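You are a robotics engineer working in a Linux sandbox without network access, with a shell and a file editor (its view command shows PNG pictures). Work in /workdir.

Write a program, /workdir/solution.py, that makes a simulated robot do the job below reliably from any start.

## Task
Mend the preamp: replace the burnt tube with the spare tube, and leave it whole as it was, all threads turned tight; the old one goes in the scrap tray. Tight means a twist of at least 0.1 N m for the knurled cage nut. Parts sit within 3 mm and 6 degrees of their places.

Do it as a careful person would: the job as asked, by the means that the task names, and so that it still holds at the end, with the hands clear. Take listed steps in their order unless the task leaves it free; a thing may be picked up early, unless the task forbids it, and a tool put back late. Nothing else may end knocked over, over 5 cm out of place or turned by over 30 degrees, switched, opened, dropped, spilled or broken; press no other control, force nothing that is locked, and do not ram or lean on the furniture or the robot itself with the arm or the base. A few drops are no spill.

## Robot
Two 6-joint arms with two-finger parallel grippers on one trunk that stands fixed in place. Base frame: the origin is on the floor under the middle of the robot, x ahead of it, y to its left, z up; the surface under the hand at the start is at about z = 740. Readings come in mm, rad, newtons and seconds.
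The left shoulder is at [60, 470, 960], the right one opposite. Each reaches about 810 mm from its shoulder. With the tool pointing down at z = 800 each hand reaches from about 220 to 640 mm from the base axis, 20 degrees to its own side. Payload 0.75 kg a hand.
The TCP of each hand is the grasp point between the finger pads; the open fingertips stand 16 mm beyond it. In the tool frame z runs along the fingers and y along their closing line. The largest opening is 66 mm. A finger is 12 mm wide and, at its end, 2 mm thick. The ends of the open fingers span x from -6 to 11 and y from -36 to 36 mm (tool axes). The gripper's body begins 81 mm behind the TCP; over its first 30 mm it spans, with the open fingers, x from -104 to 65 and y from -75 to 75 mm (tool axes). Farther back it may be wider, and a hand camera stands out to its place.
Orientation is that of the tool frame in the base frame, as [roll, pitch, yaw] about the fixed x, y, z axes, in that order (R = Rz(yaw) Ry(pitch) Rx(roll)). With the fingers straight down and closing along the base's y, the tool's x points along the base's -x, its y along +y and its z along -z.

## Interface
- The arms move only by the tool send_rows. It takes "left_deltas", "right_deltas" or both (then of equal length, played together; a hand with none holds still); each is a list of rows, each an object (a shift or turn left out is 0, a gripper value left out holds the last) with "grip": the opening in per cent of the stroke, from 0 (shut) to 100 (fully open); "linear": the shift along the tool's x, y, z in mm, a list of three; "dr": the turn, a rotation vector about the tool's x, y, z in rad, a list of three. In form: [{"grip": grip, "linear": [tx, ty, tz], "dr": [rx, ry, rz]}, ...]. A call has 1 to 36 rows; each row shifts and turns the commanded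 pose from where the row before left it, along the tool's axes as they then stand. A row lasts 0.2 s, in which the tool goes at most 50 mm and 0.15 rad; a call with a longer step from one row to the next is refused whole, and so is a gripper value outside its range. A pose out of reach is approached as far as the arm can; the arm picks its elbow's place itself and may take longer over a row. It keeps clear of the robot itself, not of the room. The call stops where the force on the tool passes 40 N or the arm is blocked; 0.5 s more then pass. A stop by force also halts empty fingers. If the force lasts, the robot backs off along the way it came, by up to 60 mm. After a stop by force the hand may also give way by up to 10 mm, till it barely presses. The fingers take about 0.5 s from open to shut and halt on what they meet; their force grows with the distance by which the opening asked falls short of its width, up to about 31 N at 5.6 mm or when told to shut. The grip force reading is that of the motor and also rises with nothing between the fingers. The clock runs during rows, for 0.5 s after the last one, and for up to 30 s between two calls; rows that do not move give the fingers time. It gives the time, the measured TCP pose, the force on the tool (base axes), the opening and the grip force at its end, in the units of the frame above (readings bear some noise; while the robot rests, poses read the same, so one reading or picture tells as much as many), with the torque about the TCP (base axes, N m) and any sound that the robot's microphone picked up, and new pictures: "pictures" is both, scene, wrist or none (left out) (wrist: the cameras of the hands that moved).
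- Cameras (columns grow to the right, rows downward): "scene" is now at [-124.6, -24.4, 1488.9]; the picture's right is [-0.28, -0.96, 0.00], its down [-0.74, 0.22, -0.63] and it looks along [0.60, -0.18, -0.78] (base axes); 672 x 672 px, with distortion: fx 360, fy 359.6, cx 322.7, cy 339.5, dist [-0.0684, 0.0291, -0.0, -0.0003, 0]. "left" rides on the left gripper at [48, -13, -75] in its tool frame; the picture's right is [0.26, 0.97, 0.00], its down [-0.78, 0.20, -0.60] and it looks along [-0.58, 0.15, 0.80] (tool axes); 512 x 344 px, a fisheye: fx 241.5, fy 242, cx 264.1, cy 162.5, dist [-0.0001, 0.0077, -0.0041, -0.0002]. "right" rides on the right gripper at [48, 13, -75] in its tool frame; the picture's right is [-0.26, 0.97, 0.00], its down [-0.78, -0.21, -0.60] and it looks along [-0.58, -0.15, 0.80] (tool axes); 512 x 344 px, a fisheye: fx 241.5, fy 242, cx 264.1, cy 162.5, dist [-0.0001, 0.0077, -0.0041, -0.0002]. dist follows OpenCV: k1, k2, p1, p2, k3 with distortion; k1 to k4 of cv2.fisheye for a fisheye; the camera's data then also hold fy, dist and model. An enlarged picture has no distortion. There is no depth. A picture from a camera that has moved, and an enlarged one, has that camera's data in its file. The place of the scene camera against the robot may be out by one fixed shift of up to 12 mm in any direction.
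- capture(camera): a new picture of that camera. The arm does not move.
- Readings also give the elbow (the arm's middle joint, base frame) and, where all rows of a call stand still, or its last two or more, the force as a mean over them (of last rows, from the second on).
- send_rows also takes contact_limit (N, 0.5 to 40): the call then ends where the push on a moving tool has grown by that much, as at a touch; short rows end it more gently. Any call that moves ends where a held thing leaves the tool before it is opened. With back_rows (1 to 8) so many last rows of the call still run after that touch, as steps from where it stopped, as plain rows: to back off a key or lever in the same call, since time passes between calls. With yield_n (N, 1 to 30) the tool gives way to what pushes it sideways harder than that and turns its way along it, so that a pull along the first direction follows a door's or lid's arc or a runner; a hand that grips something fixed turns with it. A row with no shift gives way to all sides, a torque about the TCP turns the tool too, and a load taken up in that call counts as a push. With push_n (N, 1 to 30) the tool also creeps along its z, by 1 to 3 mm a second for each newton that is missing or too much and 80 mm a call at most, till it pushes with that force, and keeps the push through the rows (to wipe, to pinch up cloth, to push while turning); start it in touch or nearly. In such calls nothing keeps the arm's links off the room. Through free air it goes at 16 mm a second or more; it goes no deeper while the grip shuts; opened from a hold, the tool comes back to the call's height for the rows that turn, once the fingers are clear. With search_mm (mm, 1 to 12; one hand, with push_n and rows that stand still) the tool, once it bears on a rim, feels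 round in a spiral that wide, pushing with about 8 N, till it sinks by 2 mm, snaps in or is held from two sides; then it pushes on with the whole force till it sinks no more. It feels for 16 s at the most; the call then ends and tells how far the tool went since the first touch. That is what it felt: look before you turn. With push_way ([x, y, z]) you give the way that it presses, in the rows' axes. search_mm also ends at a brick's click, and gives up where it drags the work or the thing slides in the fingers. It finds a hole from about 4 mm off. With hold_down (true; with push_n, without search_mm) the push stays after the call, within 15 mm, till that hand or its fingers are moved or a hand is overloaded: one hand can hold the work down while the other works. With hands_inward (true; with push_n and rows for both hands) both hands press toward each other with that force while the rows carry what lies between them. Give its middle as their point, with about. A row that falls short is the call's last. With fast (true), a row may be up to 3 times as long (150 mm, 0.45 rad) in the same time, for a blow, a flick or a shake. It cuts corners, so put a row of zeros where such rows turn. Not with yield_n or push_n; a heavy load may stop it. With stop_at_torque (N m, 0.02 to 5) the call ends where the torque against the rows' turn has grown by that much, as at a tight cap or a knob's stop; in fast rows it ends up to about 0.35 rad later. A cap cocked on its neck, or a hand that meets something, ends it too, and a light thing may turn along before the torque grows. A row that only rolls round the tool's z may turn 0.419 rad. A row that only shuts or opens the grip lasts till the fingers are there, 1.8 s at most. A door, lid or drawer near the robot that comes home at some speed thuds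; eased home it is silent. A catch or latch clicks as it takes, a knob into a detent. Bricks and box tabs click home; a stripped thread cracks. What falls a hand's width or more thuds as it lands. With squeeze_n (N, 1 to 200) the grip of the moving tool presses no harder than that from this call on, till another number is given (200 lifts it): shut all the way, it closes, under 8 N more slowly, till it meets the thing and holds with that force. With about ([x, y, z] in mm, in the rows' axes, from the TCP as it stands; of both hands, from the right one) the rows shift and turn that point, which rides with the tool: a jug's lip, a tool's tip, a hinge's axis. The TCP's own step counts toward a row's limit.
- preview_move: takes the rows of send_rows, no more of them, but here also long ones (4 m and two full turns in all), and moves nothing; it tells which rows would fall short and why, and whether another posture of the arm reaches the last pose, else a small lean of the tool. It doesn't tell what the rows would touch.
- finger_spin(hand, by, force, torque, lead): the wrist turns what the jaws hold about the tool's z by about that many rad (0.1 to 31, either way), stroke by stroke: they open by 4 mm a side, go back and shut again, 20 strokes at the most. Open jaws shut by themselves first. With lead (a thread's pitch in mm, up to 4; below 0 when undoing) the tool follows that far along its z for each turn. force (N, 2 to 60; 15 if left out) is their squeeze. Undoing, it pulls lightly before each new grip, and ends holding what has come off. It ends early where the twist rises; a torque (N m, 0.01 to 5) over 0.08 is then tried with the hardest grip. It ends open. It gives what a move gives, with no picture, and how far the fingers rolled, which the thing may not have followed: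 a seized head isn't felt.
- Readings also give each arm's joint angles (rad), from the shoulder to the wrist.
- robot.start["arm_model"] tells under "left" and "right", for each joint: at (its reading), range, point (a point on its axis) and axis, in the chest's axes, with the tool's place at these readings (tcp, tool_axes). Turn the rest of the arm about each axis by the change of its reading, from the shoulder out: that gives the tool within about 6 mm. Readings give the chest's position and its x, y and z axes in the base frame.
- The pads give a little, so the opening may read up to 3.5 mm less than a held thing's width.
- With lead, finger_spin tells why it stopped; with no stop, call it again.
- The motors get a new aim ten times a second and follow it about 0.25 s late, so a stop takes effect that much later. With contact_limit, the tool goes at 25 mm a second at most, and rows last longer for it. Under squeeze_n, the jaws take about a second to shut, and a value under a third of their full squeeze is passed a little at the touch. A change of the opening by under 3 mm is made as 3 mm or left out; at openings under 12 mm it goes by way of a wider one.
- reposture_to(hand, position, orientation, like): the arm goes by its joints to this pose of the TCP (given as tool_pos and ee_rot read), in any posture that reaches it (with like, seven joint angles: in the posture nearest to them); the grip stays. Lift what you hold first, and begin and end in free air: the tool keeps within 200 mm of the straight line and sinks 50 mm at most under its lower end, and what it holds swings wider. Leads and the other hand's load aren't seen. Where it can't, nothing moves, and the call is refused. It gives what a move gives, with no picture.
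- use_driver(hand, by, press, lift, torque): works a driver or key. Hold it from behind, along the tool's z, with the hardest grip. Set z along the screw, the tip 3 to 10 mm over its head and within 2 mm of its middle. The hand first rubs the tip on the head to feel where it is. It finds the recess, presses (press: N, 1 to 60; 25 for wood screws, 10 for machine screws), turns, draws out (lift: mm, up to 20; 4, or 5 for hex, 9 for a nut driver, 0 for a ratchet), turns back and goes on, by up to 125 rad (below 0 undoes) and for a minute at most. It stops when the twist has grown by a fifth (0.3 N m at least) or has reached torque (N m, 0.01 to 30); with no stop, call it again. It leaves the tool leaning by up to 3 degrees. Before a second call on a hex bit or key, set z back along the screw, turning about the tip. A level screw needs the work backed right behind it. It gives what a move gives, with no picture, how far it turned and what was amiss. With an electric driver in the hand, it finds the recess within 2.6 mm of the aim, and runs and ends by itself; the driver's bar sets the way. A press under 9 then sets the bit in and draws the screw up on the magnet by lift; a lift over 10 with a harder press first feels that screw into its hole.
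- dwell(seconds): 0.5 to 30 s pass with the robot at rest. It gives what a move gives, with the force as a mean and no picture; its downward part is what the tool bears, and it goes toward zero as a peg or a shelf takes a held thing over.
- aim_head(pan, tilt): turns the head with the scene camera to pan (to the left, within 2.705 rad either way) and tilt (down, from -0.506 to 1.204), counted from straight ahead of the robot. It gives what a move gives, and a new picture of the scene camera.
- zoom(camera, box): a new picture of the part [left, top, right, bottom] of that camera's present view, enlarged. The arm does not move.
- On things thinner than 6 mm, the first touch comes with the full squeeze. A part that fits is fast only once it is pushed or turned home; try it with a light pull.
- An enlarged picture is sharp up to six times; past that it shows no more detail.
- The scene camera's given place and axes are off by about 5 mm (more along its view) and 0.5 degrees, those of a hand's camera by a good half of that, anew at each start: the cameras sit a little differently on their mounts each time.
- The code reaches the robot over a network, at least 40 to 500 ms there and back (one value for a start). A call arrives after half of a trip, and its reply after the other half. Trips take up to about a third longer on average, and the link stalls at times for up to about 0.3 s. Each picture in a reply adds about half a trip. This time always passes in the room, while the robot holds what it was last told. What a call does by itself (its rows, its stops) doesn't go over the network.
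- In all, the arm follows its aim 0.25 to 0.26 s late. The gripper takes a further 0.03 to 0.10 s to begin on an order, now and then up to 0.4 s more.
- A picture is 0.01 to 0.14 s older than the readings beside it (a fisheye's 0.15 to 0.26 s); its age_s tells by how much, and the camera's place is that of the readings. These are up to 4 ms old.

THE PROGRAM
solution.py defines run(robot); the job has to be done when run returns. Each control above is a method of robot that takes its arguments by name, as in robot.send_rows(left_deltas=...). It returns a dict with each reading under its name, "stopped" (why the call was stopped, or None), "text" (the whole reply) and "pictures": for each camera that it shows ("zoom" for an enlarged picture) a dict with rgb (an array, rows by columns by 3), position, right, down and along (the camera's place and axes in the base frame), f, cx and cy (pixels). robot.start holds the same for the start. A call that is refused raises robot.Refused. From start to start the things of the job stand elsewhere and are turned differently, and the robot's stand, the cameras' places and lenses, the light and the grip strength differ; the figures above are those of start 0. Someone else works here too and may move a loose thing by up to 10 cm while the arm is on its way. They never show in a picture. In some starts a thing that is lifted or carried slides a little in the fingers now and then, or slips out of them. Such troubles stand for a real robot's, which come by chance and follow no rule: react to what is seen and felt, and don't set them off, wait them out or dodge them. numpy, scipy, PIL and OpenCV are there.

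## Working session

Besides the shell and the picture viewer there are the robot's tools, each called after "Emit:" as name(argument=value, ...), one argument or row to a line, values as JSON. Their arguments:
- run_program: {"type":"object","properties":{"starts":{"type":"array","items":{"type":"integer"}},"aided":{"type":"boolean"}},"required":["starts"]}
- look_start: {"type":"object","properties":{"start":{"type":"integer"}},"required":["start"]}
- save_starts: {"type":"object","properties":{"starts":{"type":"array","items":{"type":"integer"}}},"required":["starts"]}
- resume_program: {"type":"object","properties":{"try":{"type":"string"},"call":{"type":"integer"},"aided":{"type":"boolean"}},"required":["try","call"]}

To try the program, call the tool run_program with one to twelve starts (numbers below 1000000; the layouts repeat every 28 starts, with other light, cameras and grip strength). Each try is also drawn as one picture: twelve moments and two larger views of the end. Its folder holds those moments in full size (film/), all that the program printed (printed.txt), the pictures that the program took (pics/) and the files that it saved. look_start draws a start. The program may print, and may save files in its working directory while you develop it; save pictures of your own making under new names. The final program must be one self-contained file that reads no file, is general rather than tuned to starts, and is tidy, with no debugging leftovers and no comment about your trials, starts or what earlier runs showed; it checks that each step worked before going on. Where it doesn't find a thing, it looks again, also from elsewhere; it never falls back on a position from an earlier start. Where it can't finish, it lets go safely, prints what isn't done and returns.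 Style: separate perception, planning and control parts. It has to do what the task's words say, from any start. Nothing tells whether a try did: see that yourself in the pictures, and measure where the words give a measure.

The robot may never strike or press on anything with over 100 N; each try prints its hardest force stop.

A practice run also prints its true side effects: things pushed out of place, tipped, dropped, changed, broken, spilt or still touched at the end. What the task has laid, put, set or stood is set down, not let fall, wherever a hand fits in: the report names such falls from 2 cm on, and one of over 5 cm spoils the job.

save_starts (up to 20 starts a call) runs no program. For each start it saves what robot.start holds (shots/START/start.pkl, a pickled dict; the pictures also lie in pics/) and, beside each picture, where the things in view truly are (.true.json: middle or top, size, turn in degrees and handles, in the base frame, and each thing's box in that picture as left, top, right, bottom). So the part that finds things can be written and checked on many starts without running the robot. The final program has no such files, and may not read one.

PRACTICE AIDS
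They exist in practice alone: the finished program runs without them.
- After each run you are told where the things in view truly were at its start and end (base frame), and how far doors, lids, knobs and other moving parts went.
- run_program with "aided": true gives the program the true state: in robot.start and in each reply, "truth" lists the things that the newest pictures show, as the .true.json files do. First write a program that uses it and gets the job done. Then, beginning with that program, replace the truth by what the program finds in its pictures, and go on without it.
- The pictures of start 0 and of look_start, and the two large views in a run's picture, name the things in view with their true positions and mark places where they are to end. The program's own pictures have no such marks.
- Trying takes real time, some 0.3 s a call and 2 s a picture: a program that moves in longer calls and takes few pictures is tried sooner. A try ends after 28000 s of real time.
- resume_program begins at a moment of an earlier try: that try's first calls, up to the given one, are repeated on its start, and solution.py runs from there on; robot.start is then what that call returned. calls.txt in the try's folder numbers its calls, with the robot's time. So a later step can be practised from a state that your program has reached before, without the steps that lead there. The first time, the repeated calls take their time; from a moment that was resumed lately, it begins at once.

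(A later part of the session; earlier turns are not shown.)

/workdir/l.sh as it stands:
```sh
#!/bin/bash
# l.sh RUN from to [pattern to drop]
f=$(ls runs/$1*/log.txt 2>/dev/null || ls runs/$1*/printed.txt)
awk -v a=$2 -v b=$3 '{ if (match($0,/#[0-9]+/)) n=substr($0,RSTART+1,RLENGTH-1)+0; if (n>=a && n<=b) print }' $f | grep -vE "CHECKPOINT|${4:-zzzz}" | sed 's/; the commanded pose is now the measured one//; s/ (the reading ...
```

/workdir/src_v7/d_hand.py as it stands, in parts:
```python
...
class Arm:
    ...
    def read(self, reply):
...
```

```bash
cd /workdir; cat > t53.py <<'E'
import re,glob,sys
for f in sorted(glob.glob('runs/04[3-9]_*/log.txt')+glob.glob('runs/05*/log.txt')):
    if len(sys.argv)>1 and not any(a in f for a in sys.argv[1:]): continue
    txt=open(f).read(); out=[]
    for sec in re.split(r'===== ',txt):
        if not sec.startswith('fasten'): continue
        pr=re.findall(r'press \[ *-0\. +-0\. +(-[\d.]+) *\] -> (-?[\d.]+)',sec)
        tl=re.findall(r'measure_hold \w+ open [\d.]+ +\[\w+ nut: est-true \[.*?\] tilt [\d.]+/(\d+) yaw \S+ true \[([\d.]+), (-?[\d.]+), (8[89]\d|90\d)',sec)
        sb=re.findall(r'Setback.*: the (.*)\.',sec)
        out.append(f"{sec[7]}:{','.join(p[1] for p in pr)}|t{tl[0][0] if tl else ''}@{tl[0][2] if tl else ''}"+('!'+sb[0][:6] if sb else ''))
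    print(f[5:-8],' '.join(out))
E
python t53.py; cat src/cc_plan.py | head -120
```

```text
043_start58 r:|t@
044_start68 
044_start69 l:0.0|t1@198.0 r:3.2,1.6,2.6,2.0|t173@24.0!right  r:|t@
044_start84 l:0.7|t1@49.0 r:0.9,6.7,5.9,5.2|t180@-128.0!thread r:|t@
044_start85 
044_start86 l:-0.0|t@ r:2.3|t173@-27.0!right  r:|t@
044_start87 l:0.1|t@ r:|t@!right  r:3.2,6.6,6.3|t174@-29.0!thread r:0.2,0.2|t174@-28.0!thread r:0.2,8.4,0.8|t174@-28.0!thread r:0.7,6.1,2.7,3.6|t174@-28.0!thread r:|t@
044_start88 
044_start89 
044_start90 l:0.5,0.3|t4@50.0 r:0.2|t1@-128.0
044_start91 
044_start92 l:2.4,1.3,1.0,6.2|t179@200.0!thread l:|t@ r:0.8|t7@25.0
044_start93 l:0.7|t1@199.0 r:3.7,1.6|t6@23.0!preamp r:|t@
045_start92 
046_start112 l:0.1|t1@48.0 r:-0.1|t1@-126.0
046_start113 l:0.2,0.4|t1@147.0 r:0.5|t0@-26.0
046_start114 l:-0.0|t1@148.0 r:0.4|t6@-28.0
046_start115 l:0.3,0.4,4.5|t0@147.0!thread l:0.1|t0@148.0 r:0.3|t7@-28.0
046_start120 
046_start121 l:|t@!left n l:1.8,6.5,2.8|t180@200.0!thread l:1.5|t179@200.0!thread l:|t@ r:0.3|t8@23.0
046_start88 l:0.5,1.0,1.0|t1@149.0 r:0.0|t1@-26.0
046_start93 l:1.6|t0@198.0 r:2.6|t7@25.0
046_start94 l:0.3|t1@150.0 r:4.0,3.9,1.1|t1@-26.0
046_start95 l:-0.0|t0@100.0 r:0.2|t1@-78.0
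046_start96 l:0.7|t1@249.0 r:1.5|t0@72.0
046_start97 l:0.3|t2@199.0 r:|t@!right  r:2.0,7.4,0.3,4.7|t171@24.0!thread r:0.6|t171@21.0!thread r:|t@ r:|t9@25.0!thread r:|t9@22.0!thread r:4.3|t10@21.0!thread r:3.1|t9@23.0


# ======================================================================
# Planning: clearance, grasps, places and routes
# ======================================================================

PAD = np.array([2.5, 0, 8.0])


def balls(points, radius):
    return np.c_[points, np.full(len(points), radius)]


HAND_BALLS = np.vstack([
    balls(lattice((-20, 12), (-68, 68), (-84, -96), 14), 13),
    balls(lattice((28, 56), (-17, 17), (-80, -85), 14), 13),
    balls(lattice((-94, -74), (-17, 17), -102, 14), 14),
    balls(lattice((-110, -40), (-17, 17), (-118, -132), 18), 15),
    balls(lattice(0, 0, (-135, -200), 22), 48)])


def finger_balls(opening):
    """Points on both fingers, for the clearance test."""
    sections = [(15, -1.1, 8.4, 2.4), (7, -4, 10, 6), (-2, -7, 11.7, 10), (-12, -11, 13.6, 14.7), (-24, -15, 16, 20),
                (-38, -21, 29, 28), (-50, -28, 29, 29), (-68, -28, 22, 29)]
    points = [lattice((low, high), side * (opening / 2 + np.array([0, outer])), z, 12)
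              for side in (-1, 1) for z, low, high, outer in sections]
    return balls(np.vstack(points), 1.5)


def clearances(arm, postures, spheres, obstacles):
    """The least gap between the obstacles and the arm with these spheres on its tool, for each posture."""
    elbows, wrists, frames = arm.model.skeletons(postures)
    parts = np.linspace(0.1, 1, 7)[None, :, None]
    points = np.concatenate([spheres[:, :3] @ frames[:, :3, :3].transpose(0, 2, 1) + frames[:, None, :3, 3],
                             wrists[:, None] + parts * (elbows - wrists)[:, None]], 1)
    radii = np.r_[spheres[:, 3], np.full(parts.size, 42.0)]
    gaps = points[..., 2] - radii - TABLE + 4
    for thing in obstacles:
        local = carry(inv(thing.frame), points)
        near = thing.extent.distance(local) - radii < 60
        if near.any():
            closest = np.min([solid.distance(local[near]) for solid in thing.bulk], axis=0)
            gaps[near] = np.minimum(gaps[near], closest - np.broadcast_to(radii, near.shape)[near])
    return gaps.min(1)


def crowding(arm, low, high, opening, obstacles):
    """How near the open hand comes to things between each pair of postures; infinite where it would touch."""
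    postures = np.vstack([low, (low + high) / 2])
    tips, body = (clearances(arm, postures, spheres, obstacles).reshape(2, -1).min(0)
                  for spheres in (finger_balls(opening), HAND_BALLS))
    return np.where(np.minimum(tips, body) < 0, np.inf, 2 * ramp(tips, 5, 0) + 2 * ramp(body, 20, 0))


def strain(arm, postures):
    """How awkward each posture is; infinite where the arm cannot work in it."""
    limits = arm.kinematics.limits
    room = np.minimum(postures - limits[:, 0], limits[:, 1] - postures)
    cost = 1.5 * ramp(postures[:, 2], 1.15, ELBOW_EASY) ** 2 + ramp(room, 0.5, 0.1).sum(1)
    cost += 0.25 * postures[:, 3] ** 2 + 0.02 * postures[:, 5] ** 2 + 2 * ramp(postures[:, 4], 0.7, 0.3) ** 2
    cost += 2 * ramp(postures[:, 2], 2.1, 2.7)
    usable = (postures[:, 2] > ELBOW_EASY) & (room.min(1) > 0.12) & (postures[:, 4] > 0.3) & (np.abs(postures[:, 3]) < 2.2)
    return np.where(usable, cost, np.inf)


class Options:
    """Poses that a thing could be taken from or put in, each with a cost.

    rise is the straight way over them; fitting asks for a grasp with which a part can be fitted to the preamp.
    """

    def __init__(self, frames, costs=0.0, rise=45.0, fitting=False):
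        self.frames = np.array(frames).reshape(-1, 4, 4)
        self.costs, self.rise, self.fitting = np.broadcast_to(costs, len(self.frames)), rise, fitting

    def __add__(self, other):
        return Options(np.vstack([self.frames, other.frames]), np.r_[self.costs, other.costs])

    def strains(self, arm, grasp):
        """The arm's postures at the poses and over them with this grasp, and how awkward each pair is."""
        low, high = (arm.model.postures(shifted(self.frames @ grasp, Z * height)) for height in (1.5, self.rise))
        return low, high, np.where(np.abs(low - high).max(1) > 1.5, np.inf, np.maximum(strain(arm, low), strain(arm, high)))

    def best(self, arm, grasp, opening, obstacles, limit=np.inf):
        """The least cost at which the arm serves one of the poses with this grasp, and that pose."""
        if not len(self.frames):
            return np.inf, None
        low, high, costs = self.strains(arm, grasp)
        costs = costs + self.costs
        order, best = np.argsort(costs), (limit, None)
        for first in range(0, min(len(order), 400), 16):
            batch = order[first:first + 16]
            batch = batch[costs[batch] < best[0]]
            if not len(batch):
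                break
            totals = costs[batch] + crowding(arm, low[batch], high[batch], opening, obstacles)
            if totals.min() < best[0]:
                best = totals.min(), self.frames[batch[totals.argmin()]]
        return (np.inf, None) if best[1] is None else best


def pad_grasp(height, yaw, pitch, short=0.0):
    """A tool pose in a thing's frame with the pads on its upright axis."""
    return upright(Z * height, yaw, pitch) @ pose(-PAD - Z * short)


def grasps_of(thing, fitting):
    """Tool poses in the thing's frame, each with a cost; those that are not for fitting serve to get at it anywhere."""
    if isinstance(thing, Tube):
        return [(pad_grasp(height, 0, pitch * DEG, short), (abs(pitch) / 70) ** 2 + short / 2)
                for pitch in range(-100, 101, 10) for height, short in ((53, 0), (46, 0), (46, 3))]
    if isinstance(thing, Nut):
        leaning = [(pad_grasp(7, 0, side * pitch * DEG, short), 2 + pitch / 60 + short)
                   for pitch in (15, 30, 45, 60, 72) for side in (-1, 1) for short in (2.5, 4)]
        return [(upright(Z * 16, 0) @ pose(-0.5 * X), 0.0), *([] if fitting else leaning)]
    top = CAGE_TOP + 9.5 if isinstance(thing, Cage) else 10.0 if thing.on_edge else 9.0
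    face = pose(thing.centre, rot(Y * np.pi / 2)) if thing.on_edge else np.eye(4)
    alongs = (0,) if fitting or isinstance(thing, Cage) else (0, -45, 45, -85, 85)
    return [(pose(Y * along) @ face @ pad_grasp(top, yaw * DEG, pitch * DEG), ((pitch - 18) / 25) ** 2 + abs(along) / 12)
```

```bash
cd /workdir; cat src/d_hand.py
```

```text
# ======================================================================
# Control: one arm with its gripper and camera
# ======================================================================

STROKE = 66.0
STIFFNESS = np.array([110.0, 120.0, 220.0, 42.0, 60.0, 14.0])
SELF_STEERING = {"push_n", "yield_n"}
STRETCH = np.array([0, -0.5, 1, 0, -0.5, 0])
ROLL = np.eye(6)[5]


class Link:
    """The line to the robot; it hands each reply's readings to both hands."""

    def __init__(self, robot):
        self.robot, self.reply, self.hands, self.moving, self.sounds = robot, robot.start, [], False, ""

    def call(self, control, **arguments):
        """Pictures are older than the readings beside them, so the arms come to rest before one is taken."""
        if self.moving and control in ("capture", "zoom"):
            self.call("dwell", seconds=0.5)
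        self.moving = control in ("send_rows", "aim_head")
        try:
            reply = getattr(self.robot, control)(**arguments)
        except self.robot.Refused as refusal:
            raise Setback(f"the robot refused {control}: {refusal}") from refusal
        if "left_tool_pos" in reply:
            self.reply = reply
            self.sounds += "".join(line for line in reply["text"].splitlines() if line.startswith("heard"))
            for hand in self.hands:
                hand.read(reply)
        return reply


class Arm:
    """Moves one soft arm. Each motor's aim is led ahead of its joint by what friction and load take."""

    def __init__(self, link, side):
        self.link, self.side, self.sign = link, side, 1 if side == "left" else -1
        start = link.reply
        chest = pose(start["chest position"], from_axes(start["chest axes"]))
        self.kinematics = Kinematics(link.robot.start["arm_model"][side], chest)
        self.model = ArmModel(self.kinematics)
        self.joints, self.held = None, None
        self.read(start)
        self.aim = self.felt_aim()
        link.hands.append(self)

    def read(self, reply):
        turn = Rotation.from_euler("xyz", reply[self.side + "_ee_rot"]).as_matrix()
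        told = pose(reply[self.side + "_tool_pos"], turn)
        joints = np.array(reply[self.side + "_joint angles"], float)[JOINTS]
        scale = np.array([6, 6, 6, 900, 900, 900.0])
        slope = self.kinematics.jacobian(joints) * scale[:, None]
        miss = twist_between(self.kinematics.forward(joints), told) * scale
        joints += np.linalg.solve(slope.T @ slope + 1500.0 ** 2 * np.eye(6), slope.T @ miss)
        if self.joints is not None:
            self.model.moved(norm((joints - self.joints) * [500, 500, 330, 200, 200, 100]))
        self.joints = joints
        self.opening = float(reply[self.side + "_grip_width"])
        self.squeeze = float(reply[self.side + "_grip_force"])
        self.force = np.array(reply[self.side + "_wrist_force"], float)
        self.torque = np.array(reply[self.side + "_ft_torque"], float)

    @property
    def frame(self):
        return self.model.tool(self.joints)

    @property
    def position(self):
        return self.frame[:3, 3]

    def miss(self, goal):
        return twist_between(self.frame, goal)

    def band(self, joints):
        """The leads at which each joint just moves backwards and forwards, with what the hand holds."""
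        return self.friction(joints) + (self.lead_for(joints, self.held.weight * Z) if self.held else 0)

    def friction(self, joints):
        points = self.kinematics.chain(joints)[1]
        reach = norm((points[4] - points[1])[:2])
        return np.array([[-3.5, -14 - 0.062 * reach, -12.5, -2.5, -5.5, -4], [2.5, -2.5, 2.5, 3.5, 3.5, 4]]) / 1000

    def felt_aim(self):
        """The motors' aim as their torques tell it."""
        _, points, axes = self.kinematics.chain(self.joints)
        torques = np.r_[(np.cross(points[4] - points[:3], self.force) * axes[:3]).sum(1) / 1000,
                        axes[3:] @ self.torque]
        return self.joints + self.friction(self.joints).mean(0) - (torques - [0, 0.7, 0.2, 0, 0, 0]) / STIFFNESS

    def within_reach(self, goal, elbow=ELBOW_LEAST):
        """The goal, leaned about the grasp point as far as is needed to keep the elbow bent."""
        shoulder, span = self.model.span(elbow)
        for _ in range(6):
            arm = carry(goal, -HAND_LENGTH * Z) - shoulder
            axis = np.cross(goal[:3, 2], unit(arm))
            if norm(arm) < span + 0.01 or norm(axis) < 0.2:
                break
            goal = twist_pose(np.r_[0, 0, 0, axis * (norm(arm) - span) / HAND_LENGTH / (axis @ axis)], goal[:3, 3]) @ goal
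        return goal

    def solve(self, goal):
        """Motor angles that truly put the tool at goal, or None."""
        joints = self.model.joints_for(self.within_reach(goal))
        if joints is None:
            return None
        joints[5] = wrap(joints[5])
        limits = self.kinematics.limits
        return joints if ((joints > limits[:, 0] + 0.04) & (joints < limits[:, 1] - 0.04)).all() else None

    def rows(self, aims):
        """Rows through the aims, split where a step is too long for one."""
        rows, before = [], self.aim
        for aim in aims:
            step = twist_between(self.kinematics.forward(before), self.kinematics.forward(aim))
            only_rolls = np.abs(aim - before)[:5].max() < 1e-9
            count = int(max(norm(step[:3]) / 46, norm(step[3:]) / (0.41 if only_rolls else 0.143))) + 1
            frames = [self.kinematics.forward(before + (aim - before) * part / count) for part in range(count + 1)]
            for first, second in zip(frames, frames[1:]):
                step = inv(first) @ second
                row = {"linear": step[:3, 3].tolist(), "dr": rotvec(step[:3, :3]).tolist()}
                rows.append({"dr": [0.0, 0.0, row["dr"][2]]} if only_rolls else row)
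            before = aim
        return rows

    def send(self, rows, aim=None, **options):
        """Plays rows that end at aim; tells whether all of them ran."""
        whole = True
        for first in range(0, len(rows), 36):
            reply = self.link.call("send_rows", **{self.side + "_deltas": rows[first:first + 36]}, **options)
            if reply["stopped"] or "out of reach" in reply["text"]:
                whole = False
                break
        if not whole or SELF_STEERING & set(options):
            self.aim = self.felt_aim()
        elif aim is not None:
            self.aim = aim
        if self.held and not self.feels(self.held):
            self.held.lose(fallen=True)
            name, self.held = self.held.name, None
            raise Setback(f"the {name} has slipped out of the fingers")
        return whole

    def feels(self, thing):
        return self.opening > thing.width - 5

    def drive(self, aims, rest=0, **options):
        return self.send(self.rows(aims) + [{}] * rest, aims[-1], **options)

    def lead_for(self, joints, force):
        """The further lead that makes the tool push with force."""
        return self.kinematics.jacobian(joints)[:3].T @ force / 1000 / STIFFNESS

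    def follow(self, postures, push=None, rest=0, **options):
        """Takes the joints through the postures; with push (N) the tool is expected to touch something."""
        start, band = self.joints, self.band(self.joints)
        lead, before, aims = np.clip(self.aim - start, *band), start, []
        for joints in postures:
            way, band = joints - before, self.band(joints)
            lead = lead + np.clip(np.where(way > 0, band[1], band[0]) - lead, -30 * abs(way), 30 * abs(way))
            aims.append(joints + lead + (0 if push is None else self.lead_for(joints, push)))
            before = joints
        whole = self.drive(aims, rest, **options)
        if whole and push is None:
            self.forgive_stretch()
            arrived = (np.abs(self.joints - start) > 0.004) & (np.abs(lead - band).min(0) < 0.001)
            self.aim = self.aim + np.where(arrived, 0.5, 0) * (self.joints + lead - self.aim)
            self.aim = np.clip(self.aim, self.joints + band[0] - 0.012, self.joints + band[1] + 0.012)
        return whole

    def forgive_stretch(self):
        """The robot solves a nearly stretched arm loosely; the elbow shows by how much."""
        lead, band = (self.aim - self.joints)[2], self.band(self.joints)[:, 2]
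        self.aim = self.aim - STRETCH * (lead - np.clip(lead, *band))

    def line(self, goals, pace, start=None):
        """Postures along straight lines through the goals, at most pace mm apart."""
        postures = [self.joints if start is None else start]
        frame = self.model.tool(postures[0])
        for goal in goals:
            twist = twist_between(frame, goal)
            count = int(max(norm(twist[:3]) / pace, norm(twist[3:]) / min(0.12, pace / 150))) + 1
            for part in (np.arange(count) + 1) / count:
                joints = self.solve(twist_pose(twist * part, frame[:3, 3]) @ frame)
                if joints is None or np.abs(joints - postures[-1]).max() > 1.0:
                    raise Setback(f"the {self.side} hand cannot reach {goal[:3, 3].round()}")
                postures.append(joints)
            frame = goal
        return postures[1:]

    def glide(self, *goals, pace=20.0, **options):
        return self.follow(self.line(goals, pace), **options)

    def arc(self, start, end, pace):
        """Postures along a straight line in joint space."""
        frames = self.kinematics.skeletons(np.linspace(start, end, 13))[2]
        steps = np.array([twist_between(before, after) for before, after in zip(frames, frames[1:])])
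        length = np.linalg.norm(steps[:, :3], axis=1).max() / pace
        turn = np.linalg.norm(steps[:, 3:], axis=1).max() / min(0.125, pace / 240)
        return list(np.linspace(start, end, int(12 * max(length, turn)) + 2)[1:])

    def press(self, force, rest=1, steps=2):
        """Pushes with about this force (N) beyond the friction; tells how far the tool gave way along it."""
        start, band = self.position, self.band(self.joints)
        lead = self.lead_for(self.joints, force)
        slack = band.mean(0) + np.clip(8 * lead, *(band - band.mean(0)))
        self.drive([self.joints + slack + lead * (i + 1) / steps for i in range(steps)], rest)
        return float((self.position - start) @ unit(force))

    def feel_in(self):
        """Lets the held thing, which bears on a rim, feel round for the hole under a light push."""
        self.send([{}] * 3, push_n=3, search_mm=5, push_way=(-self.frame[2, :3]).tolist())

    def relax(self, *then, **options):
        """Aims at the middle of each joint's friction, where the arm neither pushes nor creeps, then plays rows."""
        aim = self.joints + self.band(self.joints).mean(0)
        return self.send(self.rows([aim]) + list(then), aim, **options)

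    def correction(self, goal, point, tolerances):
        """What is amiss, and the step of the fewest and finest joints that mends it (None when all is well)."""
        across, height, tilt = tolerances
        weights = across / np.array([across, across, height, tilt, tilt, tilt])
        here, goal = carry(self.frame, point), self.within_reach(goal)
        miss = np.r_[carry(goal, point) - here, self.miss(goal)[3:]] * weights
        slope = self.kinematics.jacobian(self.joints)
        slope[:3] += np.cross(slope[3:].T, here - self.position).T
        slope *= weights[:, None]
        choices = [[3, 4, 5], [0, 3, 4, 5], [0, 1, 3, 4, 5], [0, 2, 3, 4, 5], [0, 1, 2, 3, 4, 5]]
        stretched = self.joints[2] < ELBOW_LEAST - 0.08 and norm(miss[3:]) < 3 * across
        if max(norm(miss[:2]), abs(miss[2]), 0 if stretched else norm(miss[3:])) < across:
            return miss / weights, None
        for used in choices[:3] if stretched else choices:
            step = np.zeros(6)
            step[used] = np.linalg.solve(slope[:, used].T @ slope[:, used] + 9 * np.eye(len(used)),
                                         slope[:, used].T @ miss)
            if norm(miss - slope @ step) < 0.7 * across:
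                break
        return miss / weights, step

    def settle(self, goal, point=0 * Z, across=0.5, height=1.2, tilt=0.012, tries=7):
        """Brings a point of the tool to where goal has it; the last millimetres are the wrist's."""
        for attempt in range(tries + 1):
            lenience = 1 if attempt < tries - 1 else 3
            miss, step = self.correction(goal, point, (across, height * lenience, tilt * lenience))
            if step is None or attempt == tries:
                return miss
            start, band = self.joints, self.band(self.joints)
            moving = np.abs(step) > 0.0008
            lead = np.where(moving, np.where(step > 0, band[1], band[0]), band.mean(0))
            if self.drive([start + step * moving + lead], rest=1):
                self.forgive_stretch()
                self.aim = self.aim + np.where(moving, 0.6, 0) * np.clip(self.joints + lead - self.aim, -0.012, 0.012)

    @property
    def wrist(self):
        """The last joint's angle, counted anticlockwise as seen from behind the hand."""
        return self.sign * self.joints[5]

    def roll(self, angle, pace=0.41, push=0 * Z, **options):
        """Turns the last joint alone, all others relaxed but for the push."""
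        relaxed = self.joints + self.band(self.joints).mean(0) + self.lead_for(self.joints, push)
        count = int(abs(angle) / pace) + 1
        return self.drive([relaxed + ROLL * self.sign * angle * i / count for i in range(count + 1)], **options)

    def wind(self, angle):
        """Turns the last joint on by a small angle; tells the twist (N m) that it then meets."""
        self.drive([self.aim + ROLL * self.sign * angle], rest=2)
        return float(np.sign(angle) * self.torque @ self.kinematics.forward(self.joints)[:3, 2])


def grip_row(opening):
    return {"grip": float(np.clip(100 * opening / STROKE, 0, 100))}


class Hand(Arm):
    """An arm with its fingers and its camera."""

    def __init__(self, link, side):
        super().__init__(link, side)
        picture = link.call("capture", camera=side)["pictures"][side]
        self.lens = View(picture)
        self.mount = inv(self.kinematics.forward(self.joints)) @ self.lens.frame

    def grip(self, opening, rest=0, **options):
        return self.send([grip_row(opening)] + [{}] * rest, **options)

    def fingers(self, margin=1.5):
        return finger_solids(self.opening, margin=margin), self.frame

    def view(self, box=None, finest=np.inf):
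        if box is None:
            view = View(self.link.call("capture", camera=self.side)["pictures"][self.side])
        else:
            view = View(self.link.call("zoom", camera=self.side, box=list(box))["pictures"]["zoom"], finest)
        view.frame = self.frame @ self.mount
        return view

    def close_view(self, points, grain=4.0):
        """An enlarged picture of these points (grain pixels a mm at most), or the plain one where they fill most of it."""
        self.lens.frame = self.frame @ self.mount
        return self.view(self.lens.box_round(points, 24, 110), grain * norm(points.mean(0) - self.lens.eye))

    def find_mount(self, openings=(66, 24)):
        """Measures where the camera sits against the fingertips."""
        views = []
        for opening in openings:
            self.grip(opening, rest=1)
            views.append((self.view((150, 50, 380, 204)), self.opening))
        spread, supports = np.array([2.5, 2.5, 2.5, 0.005, 0.005, 0.005]), []
        doubt, pivot = np.diag(spread ** 2), self.mount[:3, 3].copy()
        for view, opening in views:
            view.frame = self.mount
            bodies = [(finger_solids(opening, BLACK), np.eye(4))]
            start = None if supports else search_picture(view, bodies, [], 12 * Z, 36)
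            fit = fit_edges(view, bodies, [], pivot, doubt, (24, 14, 8, 5, 3), start=start)
            supports.append(fit.support)
            if fit.holds(0.6):
                self.mount, doubt = inv(fit.motion) @ self.mount, fit.covariance
        return min(supports) >= 0.6

    def register(self, view, landmarks, others, pivot, slacks, least=40, widest=54, support=0.45):
        """Corrects the arm's model by where the landmarks show in its camera's view.

        slacks are how far they may have moved on the table (mm), tried in turn till they fit well. The
        result is their share of the correction, or None where the picture does not show them.
        """
        slope, arm_doubt = self.model.doubt(self.joints, pivot)
        others, best = [*others, self.fingers(2.5)], None
        for slack in slacks:
            own = np.diag(np.square([slack, slack, 0, 0, 0, min(slack / 50, 0.15)]))
            doubt = arm_doubt + own
            blur = view.focal[0] * np.sqrt(np.trace(doubt[:3, :3])) / norm(pivot - view.eye)
            rolls = (-0.07, -0.035, 0, 0.035, 0.07) if doubt[5, 5] > 0.02 ** 2 else (0,)
            start = search_picture(view, landmarks, others, pivot, min(widest, 3 * blur), rolls) if min(widest, blur) > 5 else None
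            fit = fit_edges(view, landmarks, others, pivot, doubt, (12, 8, 5, 3), start=start)
            if best is None or fit.merit > 1.12 * best[0].merit:
                best = fit, own, doubt
            if fit.holds(0.6, least):
                break
        fit, own, doubt = best
        if not fit.holds(support, least):
            return None
        self.model.learn(slope, doubt, -fit.twist, fit.covariance)
        view.frame = self.frame @ self.mount
        return twist_pose(own @ np.linalg.solve(doubt, fit.twist), pivot)

    def outline(self):
        """Rough solids of the whole arm, for what it hides from the scene camera."""
        (elbow,), (wrist,), _ = self.model.skeletons(self.joints[None])
        bodies = [([Box((-35, 35), (-65, 65), (-80, 20), UNKNOWN), Box((-40, 70), (-85, 85), (-110, -65), UNKNOWN),
                    Box((-125, 45), (-45, 45), (-235, -88), UNKNOWN)], self.frame)]
        for start, end in ((self.kinematics.shoulder, elbow), (elbow, wrist)):
            turn = Rotation.align_vectors([unit(end - start)], [Z])[0].as_matrix()
            bodies.append(([Cylinder(0, 0, 55, (-40, norm(end - start) + 30), UNKNOWN)], pose(start, turn)))
        return bodies
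```

```bash
cd /workdir; W=190 ./l.sh 046_start97 876 893 | head -60; echo; W=190 ./l.sh 046_start97 910 926; echo;  W=190 ./l.sh 046_start97 804 822
```

```text
 #876 t1302 glide True miss [ 1.3 -1.8 2.3] [-0.4 -0.2 -0. ] F [ 1.4 -0.5 4.5]
 fit#878 register n=93 s=0.52 [-0.2 0. 0.5] [ 0. 0. -0.]
 #878 t1303 locate True [right nut: est-true [-0.6 -0.3 0. ] tilt 0.0/0 yaw -149.9/-42.0 true [316.0, 77.0, 746.0]]
 #879 t1304 glide True miss [-0.2 0.1 0.6] [ 0.1 -0.3 0.2] F [-8.5 12. 3.9]
 #879 t1304 settle [-0.2 0.1 0.6] [ 0.1 -0.3 0.2]
 #880 t1306 clasp open 19.1 sq 22.5 [right nut: est-true [-0.6 -1.3 0. ] tilt 0.0/0 yaw -149.9/-42.0 true [316.0, 78.0, 746.0]]
 #881 t1308 glide True miss [-0.6 0.2 -1. ] [0.3 0.4 0. ] F [ 0.1 2. -7.9]
 fit#883 fitted n=56 s=0.65 [ 0.4 -0.4 -1.1] [-0.4 -0.1 0. ]
 #883 t1309 measure_hold True open 19.1 [right nut: est-true [ 0.4 -0.9 -2. ] tilt 1.0/1 yaw -59.9/-41.0 true [316.0, 77.0, 794.0]]
 #884 t1317 go left [457. 25. 927.] miss [-0.3 0.3 -6.6] [ 0.4 0.1 -0.4] q [ 0.86 0.81 0.75 -0.05 1.39 2.81]
 fit#886 fitted n=56 s=0.32 [ 1.4 -1.2 -1.3] [2. 0.3 0.1]
 wide n=56 s=0.72 [ 0.8 -0.4 -6.9] [2.8 0.9 0.2]
 #886 t1318 measure_hold True open 19.1 [right nut: est-true [-1. -0.7 0.5] tilt 8.6/11 yaw 112.8/131.0 true [457.0, 24.0, 914.0]]
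 fit#887 register n=184 s=0.81 [-0.4 -0.9 -0.1] [0. 0. 0.]
 #888 t1320 glide True miss [ 0.6 -1.9 4.5] [-0.6 -0.1 0.3] F [-16.1 20.9 -3.5]
 fit#890 fitted n=57 s=0.71 [-0.1 0.1 -0. ] [-0.3 -0.3 -0. ]
 #890 t1321 measure_hold True open 19.1 [right nut: est-true [-0.8 -1. 1.2] tilt 6.9/9 yaw 111.8/130.0 true [455.0, 25.0, 889.0]]
 fit#891 register n=166 s=0.84 [-0.1 0. 0. ] [ 0. -0. -0.]
 #893 t1330 go left [500. 313. 808.] miss [ 0. -0.5 0.3] [-0.2 -0.1 -0.6] q [ 0.38 0.62 1.52 -0.1 1.05 -0.65]

 #910 t1352 glide True miss [0.6 0.7 1.7] [-0. -0.3 0.1] F [-0.7 -0.2 4.7]
 fit#912 register n=92 s=0.38 [-0.5 -0.2 0.5] [0. 0. 0.]
 #912 t1353 locate True [right nut: est-true [-0.2 0.2 0. ] tilt 0.0/0 yaw -59.9/-33.0 true [498.0, 313.0, 746.0]]
 #913 t1355 glide True miss [-0.1 -0.2 1. ] [-0. -0.1 0. ] F [-0.1 -1.5 4.5]
 #913 t1355 settle [-0.1 -0.2 1. ] [-0. -0.1 0. ]
 #914 t1356 clasp open 19.1 sq 23.1 [right nut: est-true [-0.2 0.2 0. ] tilt 0.0/0 yaw -59.9/-33.0 true [498.0, 313.0, 746.0]]
 #915 t1358 glide True miss [-0.5 1. -1.4] [0.1 0.1 0.1] F [-0.8 -0.2 -8. ]
 fit#917 fitted n=57 s=0.57 [ 0.2 -0.2 -0.1] [1.4 1.6 0. ]
 wide n=56 s=0.58 [-0.3 0.2 0.8] [ 3. 2.9 -0. ]
 #917 t1359 measure_hold True open 19.1 [right nut: est-true [-0.2 -0.1 -0.2] tilt 1.9/0 yaw -48.8/-33.0 true [499.0, 312.0, 794.0]]
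 #918 t1368 go left [457. 25. 926.] miss [ 0.5 -0.6 -4.6] [ 0.3 -0.1 -0.2] q [ 0.86 0.81 0.76 -0.05 1.39 2.8 ]
 fit#920 fitted n=50 s=0.15 [-1. 1.3 0.7] [ 0. -0.2 0.1]
 wide n=53 s=0.70 [ 0.7 -0.8 -6.7] [2.8 1.7 0.1]
 #920 t1369 measure_hold True open 18.7 [right nut: est-true [-1. -0.4 1. ] tilt 10.3/11 yaw 112.4/126.0 true [456.0, 24.0, 914.0]]
 fit#921 register n=179 s=0.80 [-0.2 -0.7 -0.1] [ 0. 0. -0.]
 #922 t1371 glide True miss [-0.3 0.4 2.6] [-0.2 0.4 0.1] F [-17.3 21.7 -4. ]
 fit#924 fitted n=55 s=0.67 [ 0.1 0.1 -0.1] [-0.4 0.5 -0.1]
 #924 t1372 measure_hold True open 18.7 [right nut: est-true [-0.3 -0.3 0.8] tilt 9.0/9 yaw 111.9/125.0 true [456.0, 22.0, 891.0]]
 fit#925 register n=167 s=0.84 [-0.2 -0.3 0. ] [-0. -0. 0.]

 #804 t1188 clasp open 18.4 sq 23.3 [right nut: est-true [-0.8 -0.3 0. ] tilt 0.0/0 yaw 60.3/87.0 true [379.0, 314.0, 746.0]]
 #805 t1190 glide True miss [-0.7 -0.1 -0.6] [ 0. 0.1 -0. ] F [-1.5 0.9 -8.9]
 fit#807 fitted n=53 s=0.80 [ 1.2 -0.1 -1.2] [-0.2 -0.4 0. ]
 #807 t1191 measure_hold True open 18.4 [right nut: est-true [ 0.8 -0.1 -2.3] tilt 0.6/0 yaw -18.3/87.0 true [379.0, 314.0, 793.0]]
 #808 t1198 go left [455. 23. 928.] miss [1.5 0.6 3.8] [-0.1 -0.4 -0.1] q [ 0.87 0.82 0.76 -0.05 1.39 2.8 ]
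 fit#810 fitted n=54 s=0.71 [ 0.3 -0.3 -0.3] [-0.1 0.1 -0. ]
 #810 t1199 measure_hold True open 18.4 [right nut: est-true [-0.9 -0.6 0.5] tilt 10.4/11 yaw 111.9/-140.0 true [452.0, 21.0, 911.0]]
 fit#811 register n=156 s=0.80 [ 3. 1.4 -0.1] [ 0.1 -0.1 0.1]
 #812 t1201 glide True miss [-2.2 0.9 -1.1] [ 0.3 0.5 -0.1] F [-6.5 5. 1.4]
 fit#814 fitted n=53 s=0.70 [0.1 0.1 0. ] [-0.1 0.2 -0.1]
 #814 t1202 measure_hold True open 18.4 [right nut: est-true [-3.2 -1.5 0.9] tilt 9.9/11 yaw 111.9/-141.0 true [459.0, 22.0, 895.0]]
 fit#815 register n=169 s=0.85 [ 0.4 0.2 -0.2] [-0. 0. -0.]
 #821 t1208 settle [0.3 0.2 2.3] [-0.5 -0.7 -0.4]
 #822 t1209 glide True miss [-0.6 2. -5.4] [0.6 0.5 0.3] F [ 19.1 -24.5 1.6]
```

```bash
cd /workdir; grep -n "=====" runs/046_start94/log.txt | tail -4; awk '/===== fasten right/{f=1} f' runs/046_start94/log.txt | grep -v "CHECK" | sed 's/  */ /g' | cut -c1-170 | sed -n 12,62p; echo; awk '/===== fasten left/{f=1} f' runs/046_start115/log.txt | grep -v "CHECK" | sed 's/  */ /g' | cut -c1-170 | sed -n 12,70p
```

```text
285:===== fit cage
335:===== fasten left nut
416:===== fasten right nut
526:===== leave
 #517 t805 glide True miss [ 0.6 -0.1 -0.2] [ 0. -0.2 -0.4] F [-15.9 -9.6 5. ]
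 #517 t805 settle [ 0.6 -0.1 -0.2] [ 0. -0.2 -0.4]
 #518 t806 clasp open 18.2 sq 29.2 [right nut: est-true [-0.8 -2.2 0. ] tilt 0.0/0 yaw 29.7/173.0 true [503.0, -208.0, 746.0]]
 #519 t808 glide True miss [ 0.6 0.6 -0.6] [ 0.1 -0.3 0.2] F [-2.7 0. -9.2]
 fit#521 fitted n=54 s=0.84 [ 0.5 0.2 -0.1] [ 0.5 -1.6 -0. ]
 #521 t809 measure_hold True open 18.2 [right nut: est-true [-0.9 -1.3 0.9] tilt 1.4/0 yaw 29.5/172.0 true [503.0, -209.0, 791.0]]
 #522 t817 go right [402. -37. 927.] miss [ 0.5 -0.7 -4.8] [-0.2 0.2 -0.1] q [ 0.93 0.83 0.7 -0.04 1.59 -2.8 ]
 fit#524 fitted n=54 s=0.84 [-0.1 -0. -0.4] [ 0.4 -0.6 -0. ]
 #524 t818 measure_hold True open 18.2 [right nut: est-true [-0.8 0.3 -0.1] tilt 0.8/1 yaw -149.1/-6.0 true [405.0, -27.0, 920.0]]
 fit#525 register n=408 s=0.80 [ 0.1 0.1 -0.3] [-0.1 0. 0.2]
 #526 t820 glide True miss [ 0.1 -1. 0. ] [-0. 0. 0.2] F [3.6 4.4 6.2]
 fit#528 fitted n=54 s=0.87 [-0. -0. 0.1] [ 0.3 0.1 -0. ]
 #528 t822 measure_hold True open 18.2 [right nut: est-true [-0.9 -0.1 0.3] tilt 1.2/1 yaw -149.5/-7.0 true [406.0, -26.0, 894.0]]
 fit#529 register n=277 s=0.83 [-0.2 0.1 0. ] [-0.1 -0. -0. ]
 #530 t823 settle [-0.2 0.1 -0.3] [0.3 0. 0.1]
 #531 t825 glide True miss [ 0.1 -0.5 -4. ] [-0.4 0.3 -0.1] F [19.5 25.9 2.3]
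 #532 t826 press [-0. -0. -5.] -> 4.0 open 18.2 F [ -6.4 -10. 7. ]
 #533 t828 press [0. 0. 3.] -> 6.6 open 18.2 F [ 0. 0. -8.2]
 #534 t829 press [0. 0. 3.] -> 6.1 open 18.2 F [ 2.3 2.3 -7.5]
 #535 t830 roll 0.00 -> 2.80 open 18.2 T 0.05 pos [402.41 -34.87 903.5 ]
 #536 t831 glide True miss [2. 0. 3.3] [ 0.2 -0.2 -0.2] F [-18.6 -24.4 -4.8]
 fit#538 fitted n=53 s=0.95 [-0.1 0. 0.5] [ 0.3 -0.3 -0. ]
 #538 t832 measure_hold True open 18.2 [right nut: est-true [-1.5 0.2 -1. ] tilt 1.1/0 yaw -149.1/-5.0 true [405.0, -27.0, 893.0]]
 fit#539 register n=264 s=0.83 [ 0. -0.1 -0.1] [-0.1 -0. 0. ]
 #544 t838 settle [-0.3 0.3 0.5] [0.1 0.3 0.2]
 #545 t840 glide True miss [-0.1 0.7 -0.4] [ 0.2 -0.4 -0.2] F [11.9 16.6 15.1]
 #546 t841 press [-0. -0. -6.5] -> 3.9 open 18.2 F [ 8.4 12.8 18.7]
 #547 t843 press [0. 0. 3.] -> 10.9 open 18.2 F [12.5 17.6 -2.3]
 #548 t844 press [0. 0. 3.] -> 9.2 open 18.2 F [ 5.5 7.4 -4.9]
 #549 t845 roll -0.00 -> 2.80 open 18.2 T 0.01 pos [408.4 -35.71 912.78]
 #550 t846 glide True miss [-1.4 1.1 -1.9] [-0.1 0.2 0.1] F [-13.3 -18.4 -2.1]
 fit#552 fitted n=52 s=0.84 [-1. -0.4 1.5] [-0. -0.6 -0. ]
 #552 t848 measure_hold True open 18.2 [right nut: est-true [-1.9 -0.9 -2.4] tilt 0.3/1 yaw -149.4/-5.0 true [407.0, -28.0, 900.0]]
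 fit#553 register n=271 s=0.81 [ 0. -0.1 -0.1] [-0. -0. -0.1]
 #560 t856 settle [-0.6 -0.2 0.3] [-0. 0.2 0.3]
 #561 t858 glide True miss [0.8 1.1 1.3] [ 0.2 -0.1 -0.1] F [3.3 4.7 6.6]
 #562 t859 press [-0. -0. -8.] -> 1.1 open 18.2 F [ 9.5 11.7 20. ]
 #563 t864 roll -5.60 -> -2.79 open 18.2 T -0.16 pos [403.01 -37.3 890.43]
 #564 t866 press [0. 0. 3.] -> 0.3 open 18.2 F [ -3.4 -3.7 -19.6]
 #565 t867 press [0. 0. 4.5] -> 0.5 open 18.2 F [ -2.6 -3.1 -19.1]
 #566 t868 glide True miss [ 0. 0. -0.7] [-0. 0.1 0.1] F [6.2 6.3 0.2]
 #568 t873 roll 5.59 -> 2.79 open 29.1 T 0.07 pos [401.92 -38.36 890.67]
 fit#570 register n=298 s=0.78 [ 0.3 -0.3 0.2] [-0. -0.1 0.3]
 #573 t878 settle [0.4 0.3 0.3] [-0.1 0.2 -0. ]
 #574 t879 clasp open 18.2 sq 29.5 [right nut: est-true [-0.1 0.8 0.1] tilt 0.0/0 yaw -0.2/34.0 true [406.0, -28.0, 886.0]]
 #575 t884 roll -5.60 -> -2.79 open 18.2 T -0.03 pos [402.97 -37.15 893.21]
 #577 t889 roll 5.60 -> 2.79 open 29.1 T 0.07 pos [401.59 -36.81 891.63]
 fit#579 register n=312 s=0.77 [-0. 0.2 -0.1] [-0.1 -0.1 -0. ]
 #581 t893 settle [-0.2 0.4 -0.1] [-0.6 0.5 0.2]
 #582 t894 clasp open 18.5 sq 28.9 [right nut: est-true [-0.2 1. 0.2] tilt 0.0/0 yaw -0.3/72.0 true [406.0, -28.0, 885.0]]
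 #583 t901 roll -5.60 -> -2.79 open 18.2 T -0.10 pos [402.42 -38.58 893.45]

 #447 t693 settle [0.3 0. 0.7] [-0. 0.3 -0.1]
 #448 t695 clasp open 18.7 sq 32.9 [left nut: est-true [ 0.8 -0. 0. ] tilt 0.0/0 yaw 60.0/-121.0 true [473.0, 258.0, 746.0]]
 #449 t697 glide True miss [-0.2 -1. -0.7] [-0.2 -0.1 -0.2] F [-2.3 0.6 -8.8]
 fit#451 fitted n=53 s=0.78 [ 0.5 0.8 -2.1] [-0.3 0.2 0. ]
 #451 t698 measure_hold True open 18.7 [left nut: est-true [ 0.6 0.8 -2.2] tilt 0.3/0 yaw 37.9/-121.0 true [474.0, 259.0, 793.0]]
 #452 t703 go left [455. 144. 928.] miss [ 1.9 -0.8 -1.5] [0.1 0.3 0.1] q [0.67 0.59 1.13 0.02 1.44 2.8 ]
 fit#454 fitted n=56 s=0.80 [-0. 0. -0.] [-0.1 -0.1 -0. ]
 #454 t704 measure_hold True open 18.7 [left nut: est-true [-1.4 0.4 -0.3] tilt 0.7/0 yaw 127.7/-31.0 true [457.0, 149.0, 917.0]]
 fit#455 register n=251 s=0.77 [-1. 0.1 0.5] [-0. 0. 0.1]
 #456 t706 glide True miss [0.1 1.1 1.5] [-0. -0. 0.1] F [ 3. -3.9 5.2]
 fit#458 fitted n=56 s=0.92 [ 0. -0. 0.1] [-0.3 0. -0. ]
 #458 t708 measure_hold True open 18.7 [left nut: est-true [-0.9 0.1 -0.9] tilt 0.7/0 yaw 127.7/-31.0 true [458.0, 147.0, 894.0]]
 fit#459 register n=203 s=0.70 [-0.1 -0.6 0. ] [-0.1 -0.1 0. ]
 #463 t713 settle [ 0.2 -0.1 0.2] [-0.6 -0.1 0. ]
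 #464 t714 glide True miss [-0.6 2. -3.2] [ 0.1 0.3 -0.1] F [ 9.5 -7. 3.9]
 #465 t716 press [-0. -0. -5.] -> 0.3 open 18.7 F [-8.1 6.4 13.1]
 #466 t725 roll -5.60 -> -2.79 open 18.2 T -0.02 pos [452.85 141.27 897.76]
 #467 t726 press [0. 0. 3.] -> 9.7 open 18.2 F [11. -8.3 -4. ]
 #468 t727 press [0. 0. 3.] -> 7.2 open 18.2 F [-1.9 0.6 -8.9]
 #469 t731 roll 5.60 -> 2.79 open 18.2 T 0.01 pos [452.67 137.51 914.22]
 #470 t732 glide True miss [ 2.1 -0. 1.4] [ 0. -0.1 -0. ] F [-18.6 13.6 -3.3]
 fit#472 fitted n=53 s=0.65 [-0.1 -0. 0.5] [0.4 0.6 0. ]
 #472 t733 measure_hold True open 18.2 [left nut: est-true [-1.8 1.2 -1.8] tilt 0.4/7 yaw 127.8/-15.0 true [457.0, 147.0, 896.0]]
 fit#473 register n=206 s=0.73 [-0.2 -0.2 0.4] [-0.1 -0.1 0. ]
 #480 t742 settle [-0.7 -0. -3.2] [0.2 0.3 0. ]
 #481 t744 glide True miss [-0.2 1.5 -1.3] [0.2 0.2 0.1] F [1.8 0.6 6.7]
 #482 t745 press [-0. -0. -6.5] -> 0.4 open 18.2 F [-8.9 6.9 14.8]
 #483 t753 roll -5.60 -> -2.80 open 18.2 T -0.02 pos [453.16 141.54 896.89]
 #484 t754 press [0. 0. 3.] -> 8.6 open 18.2 F [ 0.5 0.5 -7.6]
 #485 t756 press [0. 0. 3.] -> 8.3 open 18.2 F [-2.9 1.4 -9.6]
 #486 t760 roll 5.60 -> 2.79 open 18.2 T -0.00 pos [456.97 138.38 914.45]
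 #487 t760 glide True miss [ 0.5 -1.1 -0. ] [ 0. -0.1 -0.1] F [ 0.1 -1.2 3.4]
 fit#489 fitted n=54 s=0.65 [ 0.1 -0.1 0.7] [-0.2 0.2 0. ]
 #489 t762 measure_hold True open 18.2 [left nut: est-true [-1.8 1.6 -2.9] tilt 0.8/6 yaw 127.9/-15.0 true [458.0, 148.0, 897.0]]
 fit#490 register n=194 s=0.70 [ 0.2 -0.1 0.2] [-0.1 -0.1 0. ]
 #495 t768 settle [-0.4 0.2 -0.6] [-0.6 0.4 0.2]
 #496 t770 glide True miss [ 0.2 2.8 -1.2] [0.1 0.2 0.3] F [ 4.4 -4.7 9.8]
 #497 t771 press [-0. -0. -8.] -> 4.5 open 18.5 F [-8.4 8. 11.8]
 #498 t772 press [0. 0. 3.] -> 8.8 open 18.2 F [ 1.8 -1.3 -5.8]
 #499 t774 press [0. 0. 3.] -> 8.8 open 18.2 F [ 6.4 -4.7 -4.5]
 #500 t775 roll -0.00 -> 2.80 open 18.2 T -0.03 pos [453.86 134.06 909.63]
 #501 t776 glide True miss [ 2.9 -1. 3. ] [-0.3 -0.4 0.4] F [-7.6 5.2 -0.3]
 fit#503 fitted n=51 s=0.38 [-0.8 -0.6 0.1] [-0.3 0.2 0.2]
 wide n=48 s=0.81 [ 3. -3.4 5.2] [18.2 14.2 -0.1]
 #503 t777 measure_hold True open 18.2 [left nut: est-true [ 0.2 -0.6 0.9] tilt 24.0/29 yaw 127.2/-12.0 true [456.0, 148.0, 896.0]]
 fit#504 register n=206 s=0.68 [-0.1 -0.2 0.2] [-0. -0.1 -0. ]
 #506 t791 go left [318. 131. 798.] miss [-0.3 4.1 -1.3] [0.5 0.1 0.3] q [ 1.05 0.63 1.59 -0.35 1.19 -0.96]
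 fit#508 fitted n=51 s=0.91 [-0.1 -0. 0.1] [-0.3 -0. -0. ]
 #508 t792 measure_hold True open 18.2 [left nut: est-true [ 0.9 -1.3 1.5] tilt 0.8/6 yaw -120.3/97.0 true [323.0, 137.0, 795.0]]
 #509 t794 glide True miss [0.6 0.5 0.4] [ 0.5 0.3 -0. ] F [ 0.6 -2.7 4.2]
 #510 t796 glide True miss [-0.6 -0.3 -6.9] [ 0.2 0.5 -0.4] F [-10.3 12.8 17.1]
 #512 t799 glide True miss [ 0.4 -0.4 0.1] [-0.4 -0.3 -0. ] F [-1.1 0.2 -8.3]
Setback while trying to screw the left nut tight: the thread of the left nut does not take.
===== recover
 #513 t804 go left [ 250. 550. 1080.] miss [ 2.1 0.8 -1.8] [-0.2 0.4 0.3] q [-0.41 -0.47 1.95 0.02 1.69 -0.51]
 fit#517 find_preamp n=741 s=0.72 [-2.8 -0.6 -0. ] [ 0.1 0. -0. ]
 #517 t807 find_preamp True [453.2 55.53 740. ] yaw -0.00 offset [-3.66 -4.38 0. ] fix [-4. -1.2 3.3] [ 0.1 -0.3 -0. ]
===== fasten left nut
 #518 t807 plan_carry left nut l 0.5: [321. 135. 756.] lean 0 az -180 camdn e1.8 r0.0 -> [320. 75. 756.] lean 0 az -180 camdn e1.6 r0.0
```

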